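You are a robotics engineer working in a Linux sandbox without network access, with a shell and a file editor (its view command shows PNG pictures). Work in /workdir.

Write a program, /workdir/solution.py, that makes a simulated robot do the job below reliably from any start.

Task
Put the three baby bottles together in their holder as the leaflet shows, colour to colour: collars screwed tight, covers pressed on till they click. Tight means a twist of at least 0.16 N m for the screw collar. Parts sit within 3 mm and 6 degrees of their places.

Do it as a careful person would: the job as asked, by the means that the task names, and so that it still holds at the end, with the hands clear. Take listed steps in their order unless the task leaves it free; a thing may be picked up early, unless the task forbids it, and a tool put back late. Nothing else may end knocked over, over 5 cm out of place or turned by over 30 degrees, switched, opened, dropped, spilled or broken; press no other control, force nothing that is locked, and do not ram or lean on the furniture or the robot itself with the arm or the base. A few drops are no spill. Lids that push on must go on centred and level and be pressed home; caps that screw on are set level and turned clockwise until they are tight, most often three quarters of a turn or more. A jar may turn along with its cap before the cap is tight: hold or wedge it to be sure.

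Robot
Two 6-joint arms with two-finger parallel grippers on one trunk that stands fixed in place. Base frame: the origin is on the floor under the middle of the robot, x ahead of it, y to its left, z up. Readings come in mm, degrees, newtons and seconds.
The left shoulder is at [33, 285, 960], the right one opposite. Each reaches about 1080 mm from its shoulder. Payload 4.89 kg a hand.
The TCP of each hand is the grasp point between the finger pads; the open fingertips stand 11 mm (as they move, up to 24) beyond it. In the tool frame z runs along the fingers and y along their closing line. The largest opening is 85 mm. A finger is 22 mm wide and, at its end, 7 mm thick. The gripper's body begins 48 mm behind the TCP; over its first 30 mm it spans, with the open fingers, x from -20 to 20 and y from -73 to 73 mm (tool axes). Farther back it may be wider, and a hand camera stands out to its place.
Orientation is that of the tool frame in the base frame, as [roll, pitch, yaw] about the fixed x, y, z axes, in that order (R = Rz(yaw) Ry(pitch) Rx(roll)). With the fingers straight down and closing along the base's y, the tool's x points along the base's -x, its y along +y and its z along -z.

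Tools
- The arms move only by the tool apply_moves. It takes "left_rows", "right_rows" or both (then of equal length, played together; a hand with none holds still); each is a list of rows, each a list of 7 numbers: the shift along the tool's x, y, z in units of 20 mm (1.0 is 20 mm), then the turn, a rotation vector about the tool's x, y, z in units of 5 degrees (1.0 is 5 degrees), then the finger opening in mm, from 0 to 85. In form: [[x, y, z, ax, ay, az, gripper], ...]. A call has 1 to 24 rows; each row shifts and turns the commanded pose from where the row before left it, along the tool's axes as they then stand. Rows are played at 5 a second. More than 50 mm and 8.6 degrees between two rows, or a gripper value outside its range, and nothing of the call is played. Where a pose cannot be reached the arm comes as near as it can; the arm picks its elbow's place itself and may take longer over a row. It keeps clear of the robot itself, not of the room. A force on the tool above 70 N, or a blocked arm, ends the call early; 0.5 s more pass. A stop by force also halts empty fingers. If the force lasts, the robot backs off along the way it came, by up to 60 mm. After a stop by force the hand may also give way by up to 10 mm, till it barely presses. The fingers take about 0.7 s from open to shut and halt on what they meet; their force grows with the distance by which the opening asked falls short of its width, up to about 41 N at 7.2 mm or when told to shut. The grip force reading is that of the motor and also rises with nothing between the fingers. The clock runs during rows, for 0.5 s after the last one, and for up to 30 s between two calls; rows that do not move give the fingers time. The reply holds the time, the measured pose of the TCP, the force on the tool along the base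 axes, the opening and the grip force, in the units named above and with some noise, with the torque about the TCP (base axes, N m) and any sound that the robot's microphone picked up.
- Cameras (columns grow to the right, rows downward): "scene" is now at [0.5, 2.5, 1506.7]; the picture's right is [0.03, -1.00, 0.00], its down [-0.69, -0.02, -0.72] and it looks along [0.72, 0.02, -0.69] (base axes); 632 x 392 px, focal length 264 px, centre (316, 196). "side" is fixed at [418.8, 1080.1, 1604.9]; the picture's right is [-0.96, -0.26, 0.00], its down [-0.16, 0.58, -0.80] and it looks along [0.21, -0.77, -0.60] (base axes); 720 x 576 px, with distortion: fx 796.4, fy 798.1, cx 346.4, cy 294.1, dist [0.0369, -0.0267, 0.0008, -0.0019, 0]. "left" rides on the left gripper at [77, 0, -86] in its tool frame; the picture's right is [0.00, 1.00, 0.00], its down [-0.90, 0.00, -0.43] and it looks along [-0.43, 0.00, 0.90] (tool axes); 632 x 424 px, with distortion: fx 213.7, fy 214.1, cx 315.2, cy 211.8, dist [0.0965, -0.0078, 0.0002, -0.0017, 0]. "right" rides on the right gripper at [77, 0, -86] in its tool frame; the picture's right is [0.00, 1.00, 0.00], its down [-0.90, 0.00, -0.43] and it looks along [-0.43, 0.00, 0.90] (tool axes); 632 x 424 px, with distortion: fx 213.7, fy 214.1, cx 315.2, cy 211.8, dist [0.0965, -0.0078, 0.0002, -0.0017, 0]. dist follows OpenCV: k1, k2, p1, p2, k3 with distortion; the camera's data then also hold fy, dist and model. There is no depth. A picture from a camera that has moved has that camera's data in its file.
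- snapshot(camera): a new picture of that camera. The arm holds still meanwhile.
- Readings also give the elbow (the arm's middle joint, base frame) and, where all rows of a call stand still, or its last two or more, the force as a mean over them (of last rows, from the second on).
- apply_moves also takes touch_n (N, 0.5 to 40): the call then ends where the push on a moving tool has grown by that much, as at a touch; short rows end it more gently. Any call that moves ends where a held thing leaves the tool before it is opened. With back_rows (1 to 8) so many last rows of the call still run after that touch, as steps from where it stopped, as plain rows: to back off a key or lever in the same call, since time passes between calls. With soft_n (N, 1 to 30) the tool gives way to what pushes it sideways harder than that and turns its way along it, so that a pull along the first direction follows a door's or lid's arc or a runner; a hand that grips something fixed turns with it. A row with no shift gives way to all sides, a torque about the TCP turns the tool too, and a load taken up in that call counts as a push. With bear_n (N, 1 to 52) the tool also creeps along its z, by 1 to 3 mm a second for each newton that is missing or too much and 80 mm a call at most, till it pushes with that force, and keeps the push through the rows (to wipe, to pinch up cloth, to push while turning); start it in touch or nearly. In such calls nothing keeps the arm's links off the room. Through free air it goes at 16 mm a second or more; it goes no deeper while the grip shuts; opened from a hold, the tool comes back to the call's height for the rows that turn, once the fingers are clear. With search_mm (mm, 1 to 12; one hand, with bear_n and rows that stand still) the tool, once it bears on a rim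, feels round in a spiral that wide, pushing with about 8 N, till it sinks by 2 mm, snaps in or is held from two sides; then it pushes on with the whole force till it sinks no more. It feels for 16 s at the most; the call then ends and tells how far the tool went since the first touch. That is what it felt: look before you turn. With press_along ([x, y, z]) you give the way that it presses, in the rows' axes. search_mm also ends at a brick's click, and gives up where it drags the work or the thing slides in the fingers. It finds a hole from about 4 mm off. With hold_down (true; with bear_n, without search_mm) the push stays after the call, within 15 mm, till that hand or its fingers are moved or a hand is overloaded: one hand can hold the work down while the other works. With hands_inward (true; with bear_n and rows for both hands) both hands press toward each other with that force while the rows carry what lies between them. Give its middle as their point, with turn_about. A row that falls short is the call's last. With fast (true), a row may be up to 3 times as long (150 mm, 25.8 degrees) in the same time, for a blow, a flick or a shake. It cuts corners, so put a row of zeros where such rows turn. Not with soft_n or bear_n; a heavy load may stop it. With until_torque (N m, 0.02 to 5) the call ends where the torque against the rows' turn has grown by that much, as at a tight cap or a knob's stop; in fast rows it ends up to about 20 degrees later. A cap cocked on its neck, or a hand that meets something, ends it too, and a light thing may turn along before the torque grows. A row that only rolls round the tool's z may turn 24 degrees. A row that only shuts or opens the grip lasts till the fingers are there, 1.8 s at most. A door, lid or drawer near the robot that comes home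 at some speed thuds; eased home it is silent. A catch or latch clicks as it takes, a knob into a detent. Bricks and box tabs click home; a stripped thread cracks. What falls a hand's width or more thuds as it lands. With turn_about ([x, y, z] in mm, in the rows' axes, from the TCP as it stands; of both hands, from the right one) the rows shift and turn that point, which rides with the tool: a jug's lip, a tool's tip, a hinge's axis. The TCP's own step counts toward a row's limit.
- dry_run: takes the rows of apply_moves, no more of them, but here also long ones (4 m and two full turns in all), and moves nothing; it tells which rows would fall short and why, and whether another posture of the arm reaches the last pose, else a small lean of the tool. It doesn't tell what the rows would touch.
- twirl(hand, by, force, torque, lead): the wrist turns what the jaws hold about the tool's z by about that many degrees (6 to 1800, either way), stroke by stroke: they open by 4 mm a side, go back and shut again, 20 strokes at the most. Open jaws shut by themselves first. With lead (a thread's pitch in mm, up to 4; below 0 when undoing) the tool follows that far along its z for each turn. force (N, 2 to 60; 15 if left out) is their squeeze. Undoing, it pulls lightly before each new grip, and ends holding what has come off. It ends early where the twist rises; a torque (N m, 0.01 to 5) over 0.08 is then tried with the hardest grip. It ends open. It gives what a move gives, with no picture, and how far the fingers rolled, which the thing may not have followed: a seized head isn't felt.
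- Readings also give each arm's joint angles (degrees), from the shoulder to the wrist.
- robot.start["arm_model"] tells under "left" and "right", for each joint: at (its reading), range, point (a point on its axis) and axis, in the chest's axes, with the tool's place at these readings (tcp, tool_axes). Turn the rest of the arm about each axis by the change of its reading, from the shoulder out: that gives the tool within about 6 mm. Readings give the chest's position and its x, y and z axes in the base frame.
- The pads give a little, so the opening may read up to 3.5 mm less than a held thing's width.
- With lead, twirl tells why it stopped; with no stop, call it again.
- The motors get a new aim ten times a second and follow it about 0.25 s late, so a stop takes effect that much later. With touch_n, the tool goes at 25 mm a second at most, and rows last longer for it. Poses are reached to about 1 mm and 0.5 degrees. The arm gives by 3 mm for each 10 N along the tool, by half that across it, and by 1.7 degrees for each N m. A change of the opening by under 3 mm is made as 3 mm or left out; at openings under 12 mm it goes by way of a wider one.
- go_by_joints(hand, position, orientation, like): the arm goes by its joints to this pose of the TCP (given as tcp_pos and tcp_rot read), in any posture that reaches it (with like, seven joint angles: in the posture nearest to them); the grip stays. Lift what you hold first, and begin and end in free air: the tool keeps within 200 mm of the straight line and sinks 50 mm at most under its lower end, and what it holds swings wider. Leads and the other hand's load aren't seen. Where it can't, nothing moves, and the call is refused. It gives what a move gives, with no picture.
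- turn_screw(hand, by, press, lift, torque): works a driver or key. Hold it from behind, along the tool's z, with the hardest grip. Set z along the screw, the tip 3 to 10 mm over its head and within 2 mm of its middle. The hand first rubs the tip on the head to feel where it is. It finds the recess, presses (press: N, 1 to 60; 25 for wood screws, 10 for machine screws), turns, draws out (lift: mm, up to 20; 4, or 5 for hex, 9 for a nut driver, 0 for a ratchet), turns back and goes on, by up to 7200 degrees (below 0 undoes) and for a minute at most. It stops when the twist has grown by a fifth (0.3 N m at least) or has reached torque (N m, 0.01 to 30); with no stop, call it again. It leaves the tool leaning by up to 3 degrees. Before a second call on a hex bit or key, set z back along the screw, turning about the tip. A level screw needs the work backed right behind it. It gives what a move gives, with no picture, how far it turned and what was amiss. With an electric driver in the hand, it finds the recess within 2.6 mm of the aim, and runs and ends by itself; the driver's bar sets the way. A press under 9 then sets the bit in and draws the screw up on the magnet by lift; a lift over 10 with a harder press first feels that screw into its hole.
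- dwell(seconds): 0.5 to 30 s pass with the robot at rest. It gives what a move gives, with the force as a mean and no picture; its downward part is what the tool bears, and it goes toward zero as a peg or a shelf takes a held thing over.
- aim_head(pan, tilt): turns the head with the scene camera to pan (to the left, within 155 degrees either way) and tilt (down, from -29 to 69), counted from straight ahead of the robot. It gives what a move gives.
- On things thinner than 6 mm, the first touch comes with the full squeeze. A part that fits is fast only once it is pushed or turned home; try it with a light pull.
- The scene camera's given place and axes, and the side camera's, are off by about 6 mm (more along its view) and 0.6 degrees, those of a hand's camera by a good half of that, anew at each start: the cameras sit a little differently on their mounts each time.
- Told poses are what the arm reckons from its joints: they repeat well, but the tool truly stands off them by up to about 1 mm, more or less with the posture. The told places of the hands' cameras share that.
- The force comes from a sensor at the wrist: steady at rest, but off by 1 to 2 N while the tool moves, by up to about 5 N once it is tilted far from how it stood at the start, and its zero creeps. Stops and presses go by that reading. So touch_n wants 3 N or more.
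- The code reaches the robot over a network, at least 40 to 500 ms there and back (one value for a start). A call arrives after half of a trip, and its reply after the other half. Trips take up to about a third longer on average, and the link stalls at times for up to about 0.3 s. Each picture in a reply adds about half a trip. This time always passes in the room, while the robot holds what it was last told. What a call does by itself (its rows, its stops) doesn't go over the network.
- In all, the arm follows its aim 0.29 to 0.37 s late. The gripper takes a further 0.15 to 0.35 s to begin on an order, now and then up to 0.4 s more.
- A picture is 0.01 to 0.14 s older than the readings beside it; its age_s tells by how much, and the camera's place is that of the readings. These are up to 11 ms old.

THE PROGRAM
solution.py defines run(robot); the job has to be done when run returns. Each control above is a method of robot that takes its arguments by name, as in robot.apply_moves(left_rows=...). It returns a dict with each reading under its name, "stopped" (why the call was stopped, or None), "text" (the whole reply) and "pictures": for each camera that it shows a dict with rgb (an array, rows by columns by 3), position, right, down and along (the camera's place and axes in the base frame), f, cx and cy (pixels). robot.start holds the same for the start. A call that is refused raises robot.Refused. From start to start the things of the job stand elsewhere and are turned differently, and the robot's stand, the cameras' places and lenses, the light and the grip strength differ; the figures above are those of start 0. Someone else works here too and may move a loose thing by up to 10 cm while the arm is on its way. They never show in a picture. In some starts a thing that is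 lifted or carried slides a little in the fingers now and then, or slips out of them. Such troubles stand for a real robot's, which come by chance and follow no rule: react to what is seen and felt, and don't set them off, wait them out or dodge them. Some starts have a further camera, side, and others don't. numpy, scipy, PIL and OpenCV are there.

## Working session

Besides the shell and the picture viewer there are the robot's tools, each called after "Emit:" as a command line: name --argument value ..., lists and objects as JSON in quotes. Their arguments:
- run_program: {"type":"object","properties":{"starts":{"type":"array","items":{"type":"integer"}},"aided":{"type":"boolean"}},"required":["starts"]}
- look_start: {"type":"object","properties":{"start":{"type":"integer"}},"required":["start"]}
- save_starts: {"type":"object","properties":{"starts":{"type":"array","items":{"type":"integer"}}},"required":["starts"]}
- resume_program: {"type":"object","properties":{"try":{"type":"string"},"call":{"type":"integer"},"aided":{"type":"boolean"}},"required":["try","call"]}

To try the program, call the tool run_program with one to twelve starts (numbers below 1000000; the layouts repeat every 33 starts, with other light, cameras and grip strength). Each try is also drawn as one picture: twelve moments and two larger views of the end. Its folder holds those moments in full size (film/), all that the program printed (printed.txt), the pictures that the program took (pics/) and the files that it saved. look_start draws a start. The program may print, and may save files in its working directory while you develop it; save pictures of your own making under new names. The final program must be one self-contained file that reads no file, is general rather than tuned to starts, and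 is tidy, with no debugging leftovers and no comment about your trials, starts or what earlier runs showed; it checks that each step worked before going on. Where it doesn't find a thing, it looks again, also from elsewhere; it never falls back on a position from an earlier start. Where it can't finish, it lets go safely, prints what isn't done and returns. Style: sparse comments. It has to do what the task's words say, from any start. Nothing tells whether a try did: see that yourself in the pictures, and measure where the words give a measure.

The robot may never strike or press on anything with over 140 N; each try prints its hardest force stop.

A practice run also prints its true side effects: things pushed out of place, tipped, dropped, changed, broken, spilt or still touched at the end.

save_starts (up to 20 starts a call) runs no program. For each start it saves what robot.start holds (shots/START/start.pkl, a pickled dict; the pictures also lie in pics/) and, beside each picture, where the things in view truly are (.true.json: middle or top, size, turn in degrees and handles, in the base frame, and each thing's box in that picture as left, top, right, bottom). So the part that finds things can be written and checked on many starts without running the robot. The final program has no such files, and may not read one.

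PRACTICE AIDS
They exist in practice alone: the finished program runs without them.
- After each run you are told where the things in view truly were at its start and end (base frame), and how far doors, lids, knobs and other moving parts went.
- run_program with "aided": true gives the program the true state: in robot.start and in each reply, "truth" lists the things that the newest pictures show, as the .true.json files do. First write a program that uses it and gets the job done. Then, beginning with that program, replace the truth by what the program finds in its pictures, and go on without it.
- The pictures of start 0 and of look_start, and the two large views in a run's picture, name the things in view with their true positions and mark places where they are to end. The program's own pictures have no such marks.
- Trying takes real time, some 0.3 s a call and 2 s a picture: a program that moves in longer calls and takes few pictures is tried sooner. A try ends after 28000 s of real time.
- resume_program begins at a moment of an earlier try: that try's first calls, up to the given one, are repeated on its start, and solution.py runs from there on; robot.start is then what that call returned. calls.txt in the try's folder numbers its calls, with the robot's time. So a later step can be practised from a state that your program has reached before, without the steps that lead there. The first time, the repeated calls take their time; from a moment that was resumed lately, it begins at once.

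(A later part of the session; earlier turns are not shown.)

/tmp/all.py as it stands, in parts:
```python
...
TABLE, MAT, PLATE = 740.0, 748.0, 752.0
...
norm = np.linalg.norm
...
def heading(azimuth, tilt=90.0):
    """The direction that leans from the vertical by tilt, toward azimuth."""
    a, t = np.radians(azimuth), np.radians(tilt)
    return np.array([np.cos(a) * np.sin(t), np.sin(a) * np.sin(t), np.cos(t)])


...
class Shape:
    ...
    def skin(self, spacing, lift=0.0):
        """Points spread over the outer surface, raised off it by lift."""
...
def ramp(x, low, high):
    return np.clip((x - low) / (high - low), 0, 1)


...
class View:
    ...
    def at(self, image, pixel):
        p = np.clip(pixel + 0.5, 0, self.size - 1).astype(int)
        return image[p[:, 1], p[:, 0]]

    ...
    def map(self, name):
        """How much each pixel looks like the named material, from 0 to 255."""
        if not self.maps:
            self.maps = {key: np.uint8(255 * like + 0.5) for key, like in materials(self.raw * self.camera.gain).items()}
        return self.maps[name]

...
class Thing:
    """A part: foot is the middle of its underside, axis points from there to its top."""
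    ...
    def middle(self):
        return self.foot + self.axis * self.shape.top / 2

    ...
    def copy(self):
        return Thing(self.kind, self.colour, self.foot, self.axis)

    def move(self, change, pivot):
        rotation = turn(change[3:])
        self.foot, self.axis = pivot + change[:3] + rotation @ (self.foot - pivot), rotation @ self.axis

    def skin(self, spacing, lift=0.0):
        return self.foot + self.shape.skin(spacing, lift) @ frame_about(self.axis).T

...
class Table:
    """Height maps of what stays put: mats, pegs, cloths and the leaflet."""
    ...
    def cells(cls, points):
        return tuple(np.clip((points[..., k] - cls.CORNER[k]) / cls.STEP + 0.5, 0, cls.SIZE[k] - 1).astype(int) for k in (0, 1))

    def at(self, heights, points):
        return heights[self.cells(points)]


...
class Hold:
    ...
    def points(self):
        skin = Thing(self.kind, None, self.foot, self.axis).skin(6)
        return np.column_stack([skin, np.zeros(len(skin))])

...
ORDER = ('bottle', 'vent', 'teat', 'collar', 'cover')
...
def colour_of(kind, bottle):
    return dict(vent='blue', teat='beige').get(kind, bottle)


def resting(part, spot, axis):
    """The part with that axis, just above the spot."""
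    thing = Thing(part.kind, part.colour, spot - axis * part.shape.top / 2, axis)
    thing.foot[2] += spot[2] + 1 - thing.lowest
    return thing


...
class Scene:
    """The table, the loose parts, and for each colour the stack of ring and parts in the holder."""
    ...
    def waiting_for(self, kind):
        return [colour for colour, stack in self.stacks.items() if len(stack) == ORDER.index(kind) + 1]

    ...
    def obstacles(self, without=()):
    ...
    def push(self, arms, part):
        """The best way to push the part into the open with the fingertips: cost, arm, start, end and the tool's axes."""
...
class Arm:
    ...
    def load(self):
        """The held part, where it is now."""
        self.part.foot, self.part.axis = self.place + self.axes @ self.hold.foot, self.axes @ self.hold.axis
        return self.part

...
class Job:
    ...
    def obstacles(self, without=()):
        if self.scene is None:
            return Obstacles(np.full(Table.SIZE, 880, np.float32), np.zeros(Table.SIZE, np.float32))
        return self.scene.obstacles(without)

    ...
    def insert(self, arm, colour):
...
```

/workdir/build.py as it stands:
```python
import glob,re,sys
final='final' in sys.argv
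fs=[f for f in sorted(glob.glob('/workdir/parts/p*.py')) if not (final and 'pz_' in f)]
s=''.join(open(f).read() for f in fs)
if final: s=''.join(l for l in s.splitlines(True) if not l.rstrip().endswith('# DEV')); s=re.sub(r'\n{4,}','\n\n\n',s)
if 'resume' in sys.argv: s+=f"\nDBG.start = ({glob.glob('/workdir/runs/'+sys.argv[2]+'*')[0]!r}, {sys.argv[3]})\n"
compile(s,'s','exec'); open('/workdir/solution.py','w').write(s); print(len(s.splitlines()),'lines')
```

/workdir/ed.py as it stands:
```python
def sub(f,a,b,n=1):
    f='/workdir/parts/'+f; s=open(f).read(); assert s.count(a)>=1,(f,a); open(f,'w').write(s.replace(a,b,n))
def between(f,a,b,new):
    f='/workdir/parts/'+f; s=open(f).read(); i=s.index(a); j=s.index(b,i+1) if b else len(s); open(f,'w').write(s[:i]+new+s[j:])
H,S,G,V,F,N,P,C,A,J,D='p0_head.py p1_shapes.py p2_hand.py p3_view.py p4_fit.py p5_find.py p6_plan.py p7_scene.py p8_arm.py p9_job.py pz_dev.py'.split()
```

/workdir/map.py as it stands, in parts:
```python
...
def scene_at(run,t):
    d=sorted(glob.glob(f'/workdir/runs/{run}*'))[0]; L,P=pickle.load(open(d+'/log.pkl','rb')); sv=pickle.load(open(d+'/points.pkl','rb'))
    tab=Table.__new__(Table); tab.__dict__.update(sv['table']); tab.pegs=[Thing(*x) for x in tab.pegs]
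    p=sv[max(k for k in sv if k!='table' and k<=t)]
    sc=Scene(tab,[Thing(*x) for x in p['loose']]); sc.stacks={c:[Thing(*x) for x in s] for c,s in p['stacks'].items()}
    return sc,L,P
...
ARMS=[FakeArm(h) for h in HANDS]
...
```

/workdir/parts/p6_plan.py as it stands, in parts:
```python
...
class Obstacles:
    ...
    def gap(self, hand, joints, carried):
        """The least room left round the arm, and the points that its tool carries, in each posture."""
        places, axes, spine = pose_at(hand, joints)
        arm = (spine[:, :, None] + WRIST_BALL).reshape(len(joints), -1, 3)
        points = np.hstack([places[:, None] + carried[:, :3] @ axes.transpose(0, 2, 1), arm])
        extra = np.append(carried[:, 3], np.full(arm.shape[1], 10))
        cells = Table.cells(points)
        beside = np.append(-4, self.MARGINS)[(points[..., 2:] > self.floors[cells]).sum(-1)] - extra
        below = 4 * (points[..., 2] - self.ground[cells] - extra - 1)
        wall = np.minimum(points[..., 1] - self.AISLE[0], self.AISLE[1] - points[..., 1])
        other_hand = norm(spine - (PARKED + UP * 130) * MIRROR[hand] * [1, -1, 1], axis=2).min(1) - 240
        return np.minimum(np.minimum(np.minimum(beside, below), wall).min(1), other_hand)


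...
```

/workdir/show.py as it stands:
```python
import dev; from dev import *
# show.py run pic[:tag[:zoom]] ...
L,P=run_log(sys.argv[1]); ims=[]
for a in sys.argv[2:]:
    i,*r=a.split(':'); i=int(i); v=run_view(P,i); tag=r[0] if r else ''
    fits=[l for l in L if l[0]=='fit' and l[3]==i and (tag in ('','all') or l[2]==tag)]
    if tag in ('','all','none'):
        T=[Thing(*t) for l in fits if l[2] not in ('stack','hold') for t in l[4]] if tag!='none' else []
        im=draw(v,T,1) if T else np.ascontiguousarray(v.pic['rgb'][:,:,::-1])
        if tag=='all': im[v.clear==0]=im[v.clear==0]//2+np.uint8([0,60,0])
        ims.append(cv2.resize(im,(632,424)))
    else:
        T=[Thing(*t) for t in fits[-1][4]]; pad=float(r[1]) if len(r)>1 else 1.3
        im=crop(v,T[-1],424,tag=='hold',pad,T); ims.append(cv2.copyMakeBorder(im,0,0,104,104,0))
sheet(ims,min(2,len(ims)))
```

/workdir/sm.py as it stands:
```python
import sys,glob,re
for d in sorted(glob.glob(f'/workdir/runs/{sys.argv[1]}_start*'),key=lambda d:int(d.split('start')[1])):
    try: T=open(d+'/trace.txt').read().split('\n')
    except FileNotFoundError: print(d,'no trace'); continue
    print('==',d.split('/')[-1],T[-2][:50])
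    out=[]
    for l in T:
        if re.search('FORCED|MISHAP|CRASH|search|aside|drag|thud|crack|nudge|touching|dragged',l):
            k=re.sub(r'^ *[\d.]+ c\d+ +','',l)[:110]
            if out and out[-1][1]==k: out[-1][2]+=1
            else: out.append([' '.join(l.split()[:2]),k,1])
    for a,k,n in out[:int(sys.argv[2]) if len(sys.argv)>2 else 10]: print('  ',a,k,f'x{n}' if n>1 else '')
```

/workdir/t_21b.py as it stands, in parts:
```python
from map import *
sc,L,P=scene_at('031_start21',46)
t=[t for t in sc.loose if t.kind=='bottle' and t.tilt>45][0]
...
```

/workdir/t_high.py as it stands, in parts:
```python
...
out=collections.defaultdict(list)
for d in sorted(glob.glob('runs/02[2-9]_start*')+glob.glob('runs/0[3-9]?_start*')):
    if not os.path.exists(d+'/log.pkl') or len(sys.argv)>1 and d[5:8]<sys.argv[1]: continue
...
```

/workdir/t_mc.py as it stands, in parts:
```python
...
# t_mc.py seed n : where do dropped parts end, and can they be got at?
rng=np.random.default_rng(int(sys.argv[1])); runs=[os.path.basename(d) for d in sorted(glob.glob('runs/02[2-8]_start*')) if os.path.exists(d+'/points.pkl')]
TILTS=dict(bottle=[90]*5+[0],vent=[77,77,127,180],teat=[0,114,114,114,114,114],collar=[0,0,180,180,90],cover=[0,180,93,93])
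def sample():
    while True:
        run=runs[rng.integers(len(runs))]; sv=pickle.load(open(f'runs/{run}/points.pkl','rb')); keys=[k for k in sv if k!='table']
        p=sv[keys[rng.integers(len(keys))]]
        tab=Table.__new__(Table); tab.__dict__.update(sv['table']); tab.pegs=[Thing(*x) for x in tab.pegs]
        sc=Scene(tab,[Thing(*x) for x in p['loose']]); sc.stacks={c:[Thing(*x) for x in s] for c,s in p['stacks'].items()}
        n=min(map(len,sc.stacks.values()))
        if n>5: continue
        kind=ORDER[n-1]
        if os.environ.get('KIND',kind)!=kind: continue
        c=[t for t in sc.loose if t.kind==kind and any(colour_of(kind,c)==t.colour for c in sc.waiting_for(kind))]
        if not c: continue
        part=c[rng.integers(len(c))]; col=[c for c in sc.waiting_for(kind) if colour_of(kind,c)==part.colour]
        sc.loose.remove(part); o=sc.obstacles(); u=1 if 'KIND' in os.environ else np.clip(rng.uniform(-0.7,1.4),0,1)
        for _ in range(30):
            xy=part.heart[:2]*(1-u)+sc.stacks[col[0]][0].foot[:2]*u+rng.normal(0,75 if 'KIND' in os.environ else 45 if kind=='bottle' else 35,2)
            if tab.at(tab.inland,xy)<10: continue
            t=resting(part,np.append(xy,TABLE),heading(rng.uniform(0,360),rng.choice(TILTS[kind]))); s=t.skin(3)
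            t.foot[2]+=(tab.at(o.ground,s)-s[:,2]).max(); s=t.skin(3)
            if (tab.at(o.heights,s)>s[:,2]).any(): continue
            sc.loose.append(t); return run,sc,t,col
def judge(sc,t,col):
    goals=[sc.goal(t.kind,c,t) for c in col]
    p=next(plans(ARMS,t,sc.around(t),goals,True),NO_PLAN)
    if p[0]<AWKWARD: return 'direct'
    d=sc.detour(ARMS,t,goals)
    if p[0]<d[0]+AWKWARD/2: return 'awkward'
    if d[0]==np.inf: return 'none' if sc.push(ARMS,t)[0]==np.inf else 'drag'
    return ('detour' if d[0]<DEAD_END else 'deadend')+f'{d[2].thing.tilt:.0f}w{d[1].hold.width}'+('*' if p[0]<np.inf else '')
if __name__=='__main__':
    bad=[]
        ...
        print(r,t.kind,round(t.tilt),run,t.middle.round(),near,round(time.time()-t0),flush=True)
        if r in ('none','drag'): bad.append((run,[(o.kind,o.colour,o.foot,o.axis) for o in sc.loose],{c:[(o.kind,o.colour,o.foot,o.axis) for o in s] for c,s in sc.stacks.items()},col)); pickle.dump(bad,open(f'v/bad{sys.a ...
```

```bash
cd /workdir; cat > /tmp/e3.py <<'E'
from ed import *
sub(P,'''        below = 4 * (points[..., 2] - self.ground[cells] - extra - 1)
''','''        height = points[..., 2] - self.ground[cells] - extra
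        below = 4 * (height - 1) + 8 * ramp(height, 2, -0.5)  # the fingertips may just graze the ground
''')
E
PYTHONPATH=/workdir python /tmp/e3.py; python build.py; cat > t_mc2.py <<'E'
from map import *
from t_mc import judge
# t_mc2.py seed n : parts anywhere in the start zones
rng=np.random.default_rng(int(sys.argv[1])); runs=[os.path.basename(d) for d in sorted(glob.glob('runs/02[2-9]_start*')+glob.glob('runs/03?_start*')) if os.path.exists(d+'/points.pkl')]
TILTS=dict(bottle=[90,90,0],vent=[77,77,77,77,127,180],teat=[0],collar=[0],cover=[0])
COM=dict(vent=62,teat=12)
def drop(t,ground,tab):
    s=t.skin(2.5); t.foot[2]+=(tab.at(ground,s)-s[:,2]).max(); return (t.foot+t.axis*COM.get(t.kind,t.shape.top/2))[2]
def settle_on(t,ground,tab):
    h=drop(t,ground,tab)
    for _ in range(14):
        best=None
        for a in range(0,360,45):
            u=t.copy(); u.move(np.append(np.zeros(3),heading(a)*2),u.heart); g=drop(u,ground,tab)
            if g<h-0.03: h,best=g,u
        if best is None: break
        t=best
    return t
def sample():
    while True:
        run=runs[rng.integers(len(runs))] if rng.random()<.75 else '031_start21'
        sv=pickle.load(open(f'runs/{run}/points.pkl','rb')); keys=[k for k in sv if k!='table']
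        if not keys: continue
        kind=rng.choice(os.environ.get('KINDS','bottle,bottle,vent,vent,vent,vent,teat,collar,cover').split(','))
        keys=[k for k in keys if min(map(len,sv[k]['stacks'].values()))==ORDER.index(kind)+1]
        if not keys: continue
        p=sv[keys[rng.integers(len(keys))]]
        tab=Table.__new__(Table); tab.__dict__.update(sv['table']); tab.pegs=[Thing(*x) for x in tab.pegs]
        sc=Scene(tab,[Thing(*x) for x in p['loose']]); sc.stacks={c:[Thing(*x) for x in s] for c,s in p['stacks'].items()}
        c=[t for t in sc.loose if t.kind==kind and any(colour_of(kind,c)==t.colour for c in sc.waiting_for(kind))]
        if not c: continue
        part=c[rng.integers(len(c))]; col=[c for c in sc.waiting_for(kind) if colour_of(kind,c)==part.colour]
        sc.loose.remove(part); o=sc.obstacles()
        m=tab.spots[tab.ground==MAT]; side=(m[:,1]>m[:,1].mean())==(kind in('bottle','cover')); mid=m[side].mean(0)
        for _ in range(30):
            xy=mid+[rng.uniform(-190,200),rng.uniform(-200,215)]
            if tab.at(tab.inland,xy)<15 or xy[0]>985: continue
            t=resting(part,np.append(xy,TABLE),heading(rng.uniform(0,360),rng.choice(TILTS[kind])))
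            t=settle_on(t,cv2.erode(o.ground,np.ones((3,3))),tab); s=t.skin(3)
            if (o.floors[...,2][Table.cells(s)]>s[:,2]).any() or tab.at(o.ground,s).max()==PLATE: continue
            if min(norm((x.middle-t.middle)[:2]) for x in sc.loose+sc.built)<60: continue
            sc.loose.append(t); return run,sc,t,col
if __name__=='__main__':
    bad=[]
    for i in range(int(sys.argv[2])):
        run,sc,t,col=sample(); t0=time.time(); r=judge(sc,t,col)
        near=sorted((round(norm((o.heart-t.heart)[:2])),o.kind) for o in sc.things if o is not t)[:2]
        print(r,t.kind,round(t.tilt),run,t.middle.round(),t.axis.round(1),near,round(time.time()-t0),len(bad),flush=True)
        if r in ('none','drag') or 'deadend' in r: bad.append((run,[(o.kind,o.colour,o.foot,o.axis) for o in sc.loose],{c:[(o.kind,o.colour,o.foot,o.axis) for o in s] for c,s in sc.stacks.items()},col)); pickle.dump(bad,open(f'v/bad{sys.argv[1]}.pkl','wb'))
E
python - <<'E'
import sys; sys.argv=['x','1']
sys.path.insert(0,'/workdir')
from t_mc import *
sc,L,P=scene_at('031_start21',153); t=[t for t in sc.loose if t.kind=='vent'][0]
print(judge(sc,t,['green']), sc.push(ARMS,t)[:4])
E
(timeout 540 python t_mc2.py 21 400 > v/mc21.txt 2>&1 &) ; timeout 540 python t_mc2.py 22 400 > v/mc22.txt 2>&1; sleep 3; cat v/mc21.txt v/mc22.txt | awk '{print $2, $1}' | sort | uniq -c; grep "^none\|^drag\|^deadend" v/mc21.txt v/mc22.txt | cut -c5-
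```

```text
2130 lines
detour77w8 (np.float64(93.22350264023501), <map.FakeArm object at 0x7f2c9867b250>, array([ 951.9 , -347.15,  781.43]), array([ 960.58, -297.91,  781.43]))
      3 bottle awkward
      5 bottle detour0w51
      3 bottle detour90w51
     83 bottle direct
     25 collar direct
     24 cover direct
     28 teat direct
      3 vent awkward
      8 vent deadend127w8
      1 vent detour77w20
     68 vent detour77w8
      2 vent detour77w8*
     84 vent direct
      1 vent drag
21.txt:deadend127w8 vent 180 024_start15 [ 922. -446.  782.] [ 0. -0. -1.] [(70, 'collar'), (101, 'peg')] 7 0
21.txt:drag vent 125 031_start21 [ 934. -115.  779.] [-0.5  0.7 -0.6] [(37, 'peg'), (124, 'peg')] 1 1
22.txt:deadend127w8 vent 180 023_start13 [ 858. -333.  790.] [-0. -0. -1.] [(45, 'peg'), (72, 'peg')] 14 0
22.txt:deadend127w8 vent 180 031_start21 [ 916. -413.  782.] [-0. -0. -1.] [(106, 'peg'), (115, 'teat')] 9 1
22.txt:deadend127w8 vent 125 031_start21 [980. -27. 771.] [ 0.8  0.3 -0.6] [(85, 'vent'), (138, 'peg')] 4 2
22.txt:deadend127w8 vent 125 023_start7 [958. -64. 771.] [ 0.8  0.1 -0.6] [(132, 'peg'), (161, 'bottle')] 9 3
22.txt:deadend127w8 vent 125 031_start21 [ 975. -201.  771.] [ 0.8  0.1 -0.6] [(78, 'peg'), (98, 'peg')] 3 4
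22.txt:deadend127w8 vent 180 024_start16 [ 739. -134.  782.] [-0.  0. -1.] [(75, 'vent'), (107, 'peg')] 13 5
22.txt:deadend127w8 vent 180 031_start21 [ 941. -343.  790.] [ 0.  0. -1.] [(40, 'peg'), (90, 'teat')] 18 6
```

Emit:
run_program --starts '[54,25,26,27,28]'

```text
start 54: the program ran to its end; ended at 1029 s after 496 calls; force stops 0; side effects: none; picture: runs/032_start54/film.png
truly, at the start (base frame, mm): bottle holder middle [837.0, 96.0, 755.0], turned 179.0 degrees; feeding bottle middle [894.0, 461.0, 799.0], turned 139.0 degrees; vent tube middle [943.0, -82.0, 782.0], turned 155.0 degrees; rubber teat middle [645.0, -78.0, 764.0], turned -89.0 degrees; feeding bottle middle [923.0, 297.0, 799.0], turned -42.0 degrees; vent tube middle [972.0, -327.0, 757.0], turned -145.0 degrees; rubber teat middle [644.0, -162.0, 765.0], turned 69.0 degrees; feeding bottle middle [822.0, 592.0, 766.0], turned -172.0 degrees; vent tube middle [657.0, -382.0, 782.0], turned -40.0 degrees; rubber teat middle [854.0, -315.0, 768.0], turned -104.0 degrees; screw collar middle [751.0, -360.0, 756.0], turned 41.0 degrees; teat cover middle [835.0, 315.0, 771.0], turned -83.0 degrees; screw collar middle [841.0, -105.0, 758.0], turned -73.0 degrees; teat cover middle [674.0, 415.0, 771.0], turned -160.0 degrees; screw collar middle [656.0, -234.0, 758.0], turned -5.0 degrees; teat cover middle [726.0, 528.0, 768.0], turned 105.0 degrees
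truly, at the end (base frame, mm): bottle holder middle [799.0, 108.0, 755.0], turned 179.0 degrees; feeding bottle middle [885.0, 108.0, 803.0], turned 139.0 degrees; vent tube middle [886.0, 108.0, 828.0], turned -175.0 degrees; rubber teat middle [800.0, 108.0, 876.0], turned -99.0 degrees; feeding bottle middle [800.0, 107.0, 803.0], turned -26.0 degrees; vent tube middle [800.0, 107.0, 828.0], turned 171.0 degrees; rubber teat middle [714.0, 109.0, 876.0], turned 133.0 degrees; feeding bottle middle [714.0, 109.0, 803.0], turned 29.0 degrees; vent tube middle [714.0, 109.0, 828.0], turned -52.0 degrees; rubber teat middle [819.0, -162.0, 760.0], turned 71.0 degrees; screw collar middle [751.0, -360.0, 756.0], turned 41.0 degrees; teat cover middle [835.0, 315.0, 771.0], turned -83.0 degrees; screw collar middle [800.0, 107.0, 854.0], turned 41.0 degrees; teat cover middle [800.0, 107.0, 880.0], turned -145.0 degrees; screw collar middle [714.0, 109.0, 854.0], turned -174.0 degrees; teat cover middle [714.0, 109.0, 880.0], turned 74.0 degrees
Note: the vent slipped out of the fingers.
Note: the teat slipped out of the fingers.
Note: the beige teat is out of reach.
Note: the beige teat is out of reach.
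Note: the beige teat is out of reach.
Note: the beige teat is out of reach.
Note: the beige teat is out of reach.
Note: the beige teat is out of reach.
Note: the beige teat is out of reach.
Note: the beige teat is out of reach.
Note: the beige teat is out of reach.
Note: a collar has been moved.
Not done: no teat on the green place; no collar on the green place; no cover on the green place.

start 25: the program ran to its end; ended at 1274 s after 537 calls; force stops 0; side effects: none; picture: runs/032_start25/film.png
truly, at the start (base frame, mm): bottle holder middle [821.0, -71.0, 755.0], turned -2.0 degrees; feeding bottle middle [665.0, 182.0, 799.0], turned -180.0 degrees; vent tube middle [987.0, -244.0, 782.0], turned -9.0 degrees; rubber teat middle [858.0, -247.0, 768.0], turned 84.0 degrees; feeding bottle middle [869.0, 135.0, 799.0], turned 81.0 degrees; vent tube middle [989.0, -341.0, 782.0], turned 109.0 degrees; rubber teat middle [636.0, -349.0, 760.0], turned -78.0 degrees; feeding bottle middle [818.0, 214.0, 799.0], turned 89.0 degrees; vent tube middle [790.0, -518.0, 782.0], turned 129.0 degrees; rubber teat middle [909.0, -412.0, 768.0], turned 9.0 degrees; screw collar middle [641.0, -412.0, 755.0], turned -178.0 degrees; teat cover middle [956.0, 362.0, 769.0], turned -48.0 degrees; screw collar middle [736.0, -284.0, 758.0], turned 54.0 degrees; teat cover middle [770.0, 287.0, 771.0], turned 165.0 degrees; screw collar middle [773.0, -386.0, 758.0], turned 122.0 degrees; teat cover middle [784.0, 377.0, 768.0], turned -43.0 degrees
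truly, at the end (base frame, mm): bottle holder middle [787.0, -76.0, 755.0], turned -2.0 degrees; feeding bottle middle [702.0, -73.0, 803.0], turned 133.0 degrees; vent tube middle [702.0, -73.0, 828.0], turned -16.0 degrees; rubber teat middle [702.0, -73.0, 876.0], turned 109.0 degrees; feeding bottle middle [788.0, -76.0, 803.0], turned 34.0 degrees; vent tube middle [787.0, -75.0, 828.0], turned 106.0 degrees; rubber teat middle [787.0, -75.0, 876.0], turned -67.0 degrees; feeding bottle middle [874.0, -79.0, 803.0], turned 55.0 degrees; vent tube middle [874.0, -79.0, 828.0], turned 166.0 degrees; rubber teat middle [874.0, -79.0, 876.0], turned 4.0 degrees; screw collar middle [702.0, -73.0, 854.0], turned 60.0 degrees; teat cover middle [702.0, -73.0, 880.0], turned -123.0 degrees; screw collar middle [788.0, -76.0, 854.0], turned -138.0 degrees; teat cover middle [830.0, -44.0, 778.0], turned -146.0 degrees; screw collar middle [874.0, -79.0, 854.0], turned -78.0 degrees; teat cover middle [874.0, -79.0, 880.0], turned -150.0 degrees
Note: the cover slipped out of the fingers.
Note: the pink cover is out of reach.
Note: the pink cover is out of reach.
Note: the pink cover is out of reach.
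Note: the pink cover is out of reach.
Note: the pink cover is out of reach.
Note: the pink cover is out of reach.
Note: the pink cover is out of reach.
Note: the pink cover is out of reach.
Note: the pink cover is out of reach.
Not done: no cover on the pink place.

start 26: the program ran to its end; ended at 934 s after 487 calls; force stops 0; side effects: none; picture: runs/032_start26/film.png
truly, at the start (base frame, mm): bottle holder middle [702.0, -6.0, 755.0], turned -157.0 degrees; feeding bottle middle [681.0, 283.0, 799.0], turned -164.0 degrees; vent tube middle [800.0, -209.0, 756.0], turned 170.0 degrees; rubber teat middle [681.0, -226.0, 768.0], turned 32.0 degrees; feeding bottle middle [888.0, 193.0, 786.0], turned -53.0 degrees; vent tube middle [795.0, -325.0, 761.0], turned 134.0 degrees; rubber teat middle [623.0, -323.0, 768.0], turned -92.0 degrees; feeding bottle middle [778.0, 364.0, 799.0], turned -51.0 degrees; vent tube middle [639.0, -481.0, 782.0], turned 81.0 degrees; rubber teat middle [492.0, -372.0, 765.0], turned -72.0 degrees; screw collar middle [733.0, -475.0, 754.0], turned 111.0 degrees; teat cover middle [489.0, 219.0, 768.0], turned -160.0 degrees; screw collar middle [567.0, -195.0, 758.0], turned -177.0 degrees; teat cover middle [585.0, 224.0, 771.0], turned -58.0 degrees; screw collar middle [492.0, -470.0, 750.0], turned 177.0 degrees; teat cover middle [549.0, 329.0, 771.0], turned 51.0 degrees
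truly, at the end (base frame, mm): bottle holder middle [704.0, -4.0, 755.0], turned -157.0 degrees; feeding bottle middle [782.0, 30.0, 803.0], turned 175.0 degrees; vent tube middle [782.0, 30.0, 828.0], turned 40.0 degrees; rubber teat middle [782.0, 30.0, 876.0], turned 22.0 degrees; feeding bottle middle [705.0, -4.0, 803.0], turned -169.0 degrees; vent tube middle [705.0, -4.0, 828.0], turned 82.0 degrees; rubber teat middle [626.0, -39.0, 876.0], turned -109.0 degrees; feeding bottle middle [626.0, -39.0, 803.0], turned -127.0 degrees; vent tube middle [626.0, -38.0, 828.0], turned 139.0 degrees; rubber teat middle [704.0, -5.0, 876.0], turned 15.0 degrees; screw collar middle [782.0, 30.0, 854.0], turned -4.0 degrees; teat cover middle [782.0, 30.0, 880.0], turned 168.0 degrees; screw collar middle [705.0, -4.0, 854.0], turned 31.0 degrees; teat cover middle [705.0, -4.0, 880.0], turned -43.0 degrees; screw collar middle [626.0, -39.0, 854.0], turned 64.0 degrees; teat cover middle [626.0, -39.0, 880.0], turned 51.0 degrees
The three bottles are assembled.

start 27: the program ran to its end; ended at 981 s after 462 calls; force stops 0; side effects: none; picture: runs/032_start27/film.png
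truly, at the start (base frame, mm): bottle holder middle [717.0, 164.0, 755.0], turned -178.0 degrees; feeding bottle middle [845.0, 432.0, 799.0], turned -160.0 degrees; vent tube middle [770.0, -71.0, 761.0], turned 132.0 degrees; rubber teat middle [715.0, -84.0, 768.0], turned -90.0 degrees; feeding bottle middle [645.0, 302.0, 799.0], turned 14.0 degrees; vent tube middle [845.0, -325.0, 782.0], turned 38.0 degrees; rubber teat middle [730.0, -138.0, 768.0], turned 96.0 degrees; feeding bottle middle [657.0, 380.0, 799.0], turned -84.0 degrees; vent tube middle [679.0, -327.0, 782.0], turned 71.0 degrees; rubber teat middle [567.0, -335.0, 760.0], turned -62.0 degrees; screw collar middle [567.0, -237.0, 758.0], turned -123.0 degrees; teat cover middle [542.0, 369.0, 768.0], turned -37.0 degrees; screw collar middle [628.0, -32.0, 756.0], turned 133.0 degrees; teat cover middle [772.0, 448.0, 771.0], turned -84.0 degrees; screw collar middle [536.0, -147.0, 754.0], turned 125.0 degrees; teat cover middle [586.0, 581.0, 767.0], turned -103.0 degrees
truly, at the end (base frame, mm): bottle holder middle [717.0, 167.0, 755.0], turned -179.0 degrees; feeding bottle middle [804.0, 170.0, 803.0], turned 121.0 degrees; vent tube middle [803.0, 170.0, 828.0], turned 67.0 degrees; rubber teat middle [632.0, 166.0, 876.0], turned -98.0 degrees; feeding bottle middle [718.0, 167.0, 803.0], turned -52.0 degrees; vent tube middle [633.0, 166.0, 828.0], turned 94.0 degrees; rubber teat middle [804.0, 170.0, 876.0], turned 108.0 degrees; feeding bottle middle [632.0, 166.0, 803.0], turned -120.0 degrees; vent tube middle [718.0, 166.0, 828.0], turned -12.0 degrees; rubber teat middle [718.0, 167.0, 876.0], turned -8.0 degrees; screw collar middle [804.0, 170.0, 854.0], turned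 31.0 degrees; teat cover middle [804.0, 170.0, 880.0], turned -51.0 degrees; screw collar middle [718.0, 167.0, 854.0], turned -100.0 degrees; teat cover middle [718.0, 167.0, 880.0], turned -99.0 degrees; screw collar middle [632.0, 166.0, 854.0], turned -91.0 degrees; teat cover middle [632.0, 166.0, 880.0], turned -115.0 degrees
The three bottles are assembled.

start 28: the program ran to its end; ended at 942 s after 466 calls; force stops 0; side effects: none; picture: runs/032_start28/film.png
truly, at the start (base frame, mm): bottle holder middle [727.0, 4.0, 755.0], turned -160.0 degrees; feeding bottle middle [871.0, 297.0, 799.0], turned 135.0 degrees; vent tube middle [598.0, -223.0, 782.0], turned 86.0 degrees; rubber teat middle [765.0, -234.0, 768.0], turned -90.0 degrees; feeding bottle middle [713.0, 197.0, 799.0], turned -100.0 degrees; vent tube middle [641.0, -349.0, 761.0], turned -92.0 degrees; rubber teat middle [791.0, -473.0, 760.0], turned 143.0 degrees; feeding bottle middle [824.0, 384.0, 799.0], turned 38.0 degrees; vent tube middle [840.0, -378.0, 761.0], turned 157.0 degrees; rubber teat middle [837.0, -273.0, 768.0], turned -130.0 degrees; screw collar middle [907.0, -281.0, 758.0], turned 1.0 degrees; teat cover middle [919.0, 163.0, 769.0], turned 179.0 degrees; screw collar middle [697.0, -221.0, 758.0], turned 163.0 degrees; teat cover middle [616.0, 235.0, 771.0], turned -176.0 degrees; screw collar middle [709.0, -483.0, 750.0], turned 2.0 degrees; teat cover middle [631.0, 434.0, 767.0], turned -7.0 degrees
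truly, at the end (base frame, mm): bottle holder middle [728.0, 5.0, 755.0], turned -160.0 degrees; feeding bottle middle [810.0, 33.0, 803.0], turned 32.0 degrees; vent tube middle [810.0, 33.0, 828.0], turned 43.0 degrees; rubber teat middle [810.0, 33.0, 876.0], turned -118.0 degrees; feeding bottle middle [729.0, 5.0, 803.0], turned -125.0 degrees; vent tube middle [647.0, -25.0, 828.0], turned -30.0 degrees; rubber teat middle [647.0, -24.0, 876.0], turned 120.0 degrees; feeding bottle middle [647.0, -24.0, 803.0], turned -38.0 degrees; vent tube middle [729.0, 5.0, 828.0], turned -139.0 degrees; rubber teat middle [729.0, 5.0, 876.0], turned -122.0 degrees; screw collar middle [810.0, 33.0, 854.0], turned 95.0 degrees; teat cover middle [810.0, 33.0, 880.0], turned -176.0 degrees; screw collar middle [729.0, 5.0, 854.0], turned -35.0 degrees; teat cover middle [729.0, 5.0, 880.0], turned 138.0 degrees; screw collar middle [647.0, -24.0, 854.0], turned -172.0 degrees; teat cover middle [647.0, -24.0, 880.0], turned -26.0 degrees
Note: the cover slipped out of the fingers.
The three bottles are assembled.
```

```bash
cd /workdir; python sm.py 032 14; grep -v " stack \|CHECK" runs/032_start54/trace.txt | cut -c1-190 | grep -B14 -A6 "teat slipped"
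```

```text
== 032_start25 1273.5 c537 END real 869.24 cpu 114.22
   49.9 c26 drag [-35.5  -6.3   0. ] right 0.36 
   979.0 c445 TEXT heard: thud stop10 the held thing left the tool; the commanded pose is now the measured one 
   980.8 c446 MISHAP the cover slipped out of the fingers 
   999.5 c454 search 1 [<pink cover [829.9 -43.2 779.2] t104 s0.53>] 
   1027.7 c463 search 1 [<pink cover [829.8 -43.4 778.6] t104 s0.52>] 
   1027.7 c463 MISHAP the pink cover is out of reach 
   1056.9 c472 search 1 [<pink cover [830.  -43.2 778.5] t104 s0.52>] 
   1056.9 c472 MISHAP the pink cover is out of reach 
   1086.0 c481 search 1 [<pink cover [830.  -43.2 778.5] t104 s0.52>] 
   1086.0 c481 MISHAP the pink cover is out of reach 
   1115.2 c490 search 1 [<pink cover [829.9 -43.4 778.2] t104 s0.52>] 
   1115.2 c490 MISHAP the pink cover is out of reach 
   1144.4 c499 search 1 [<pink cover [830.1 -43.1 778.4] t104 s0.51>] 
   1144.4 c499 MISHAP the pink cover is out of reach 
== 032_start26  933.8 c487 END real 680.76 cpu 69.67
== 032_start27  980.5 c462 END real 653.11 cpu 57.59
== 032_start28  942.3 c466 END real 685.65 cpu 70.06
   825.5 c404 MISHAP the cover slipped out of the fingers 
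   842.7 c413 search 1 [<yellow cover [634.2 455.3 763.2] t0 s0.79>] 
== 032_start54 1028.5 c496 END real 713.67 cpu 113.16
   43.2 c26 drag [-37.6  13.7   0. ] left 0.80 
   246.5 c116 plan aside <blue vent [ 972.7 -327.7  757.3] t70 s0.59> right -75 31.00 0.65 <blue vent [ 738.  -154.   761.7] 
   308.3 c145 search 1 [<blue vent [ 742.9 -155.4  760.7] t77 s0.78>] 
   339.1 c161 MISHAP the vent slipped out of the fingers 
   558.9 c276 TEXT heard: thud stop13 the held thing left the tool; the commanded pose is now the measured one 
   560.5 c277 MISHAP the teat slipped out of the fingers 
   577.3 c285 search 1 [<beige teat [1103.3   57.8  756.9] t115 s0.57>] 
   600.8 c293 search 1 [<beige teat [1095.9   69.9  759.3] t163 s0.55>] 
   600.8 c293 MISHAP the beige teat is out of reach 
   616.3 c299 search 1 [<beige teat [1095.8   57.7  762. ] t160 s0.52>] 
   616.3 c299 MISHAP the beige teat is out of reach 
   631.2 c305 search 1 [<beige teat [1090.8   57.4  762.3] t168 s0.56>] 
   631.2 c305 MISHAP the beige teat is out of reach 
   645.2 c311 search 1 [<beige teat [1094.    56.1  759.6] t163 s0.59>] 
 506.0 c247 gripped 22.00 [ 0.1 -0.2 -0.6]
 511.9 c251    p57 hold beige teat s0.60/76 d [-0.5  0.2  0.4] a0.1 
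 511.9 c251    p57 holder blue vent s0.48/143 d [ 0.4 -0.2  0.3] a0.0 
 522.2 c258 lowered [ 0.1  0.3 12.2] stop11 touch [ 0.2  0.1 -0.4] 27.20
 525.0 c259 pushed [ 0.06  0.13 -0.1 ] None [0.3 0.4 0.3] 28.00
 528.4 c261 caged [ 0.2  0.  -2.4] stop5 touch  [-0.2  0.2  1. ] 30.00
 531.5 c264    p58 holder blue vent s0.30/122 d [ 0.5 -0.2  0.1] a0.0 
 531.5 c264    p58 placed beige teat s0.98/98 d [-0.3  1.4  1.7] a0.3 
 531.5 c264    p58 holder beige teat s0.56/225 d [0.1 0.7 0.1] a0.0 
 531.5 c264 plan <beige teat [ 854.2 -315.9  767.8] t0 s1.08> right -30 2.32 3.05 
 542.4 c268    p59 target beige teat s1.05/100 d [0.2 0.8 0. ] a0.0 
 549.8 c272 at part [-0.42  0.08 -0.1 ] None
 552.1 c273 gripped 22.00 [-0.5 -1.2  0.7]
 558.9 c276    TEXT heard: thud stop13 the held thing left the tool; the commanded pose is now the measured one
 560.5 c277 MISHAP the teat slipped out of the fingers
 577.3 c285    p63 placed beige teat s0.12/349 d [ 2.  -7.2 20. ] a23.7 
 577.3 c285 search 1 [<beige teat [1103.3   57.8  756.9] t115 s0.57>]
 600.8 c293 search 1 [<beige teat [1095.9   69.9  759.3] t163 s0.55>]
 600.8 c293 MISHAP the beige teat is out of reach
 616.3 c299 search 1 [<beige teat [1095.8   57.7  762. ] t160 s0.52>]
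 616.3 c299 MISHAP the beige teat is out of reach
```

```bash
cd /workdir; grep -v " stack \|CHECK" runs/032_start25/trace.txt | cut -c1-190 | grep -B10 -A6 "cover slipped"
```

```text
 906.4 c415    p69 holder yellow collar s0.60/234 d [ 0.7 -0.9  0.3] a0.0 
 920.2 c422 lowered [-0.25  0.04 -0.19] stop16 touch [ 0.2 -0.5  2.2] 49.90
 943.2 c430 on cover [-0.24  0.03 -1.16] stop10 touch [-0.1  0.5  0.3]
 945.1 c431    TEXT heard: snap
 945.1 c431 pressed [ 0.4  0.6 -3.1] [-0.4 -0.2 31.2] True
 948.5 c433 plan <pink cover [770.3 288.  771. ] t0 s0.88> left 0 0.64 3.91 
 960.2 c437    p70 target pink cover s0.77/105 d [0.5 0.5 0. ] a0.0 
 968.8 c441 at part [-0.2  -0.51  0.36] None
 971.1 c442 gripped 47.30 [-0.4 -0.5  2.9]
 979.0 c445    TEXT heard: thud stop10 the held thing left the tool; the commanded pose is now the measured one
 980.8 c446 MISHAP the cover slipped out of the fingers
 999.5 c454    p74 placed pink cover s0.32/372 d [  1.1  -0.6 -13. ] a4.4 
 999.5 c454 search 1 [<pink cover [829.9 -43.2 779.2] t104 s0.53>]
1027.7 c463    p78 placed pink cover s0.07/297 d [-0.8  0.  -0.1] a0.2 
1027.7 c463    p78 placed pink cover s0.29/317 d [  7.9   0.  -12.2] a24.0 
1027.7 c463 search 1 [<pink cover [829.8 -43.4 778.6] t104 s0.52>]
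1027.7 c463 MISHAP the pink cover is out of reach
```

```bash
cd /workdir; python show.py 032_start54 60:none 61:none 62:none 63:none; cp v/a.png v/b.png; python show.py 032_start25 71:none 72:none 73:none 74:none
```

```text
(no output)
```

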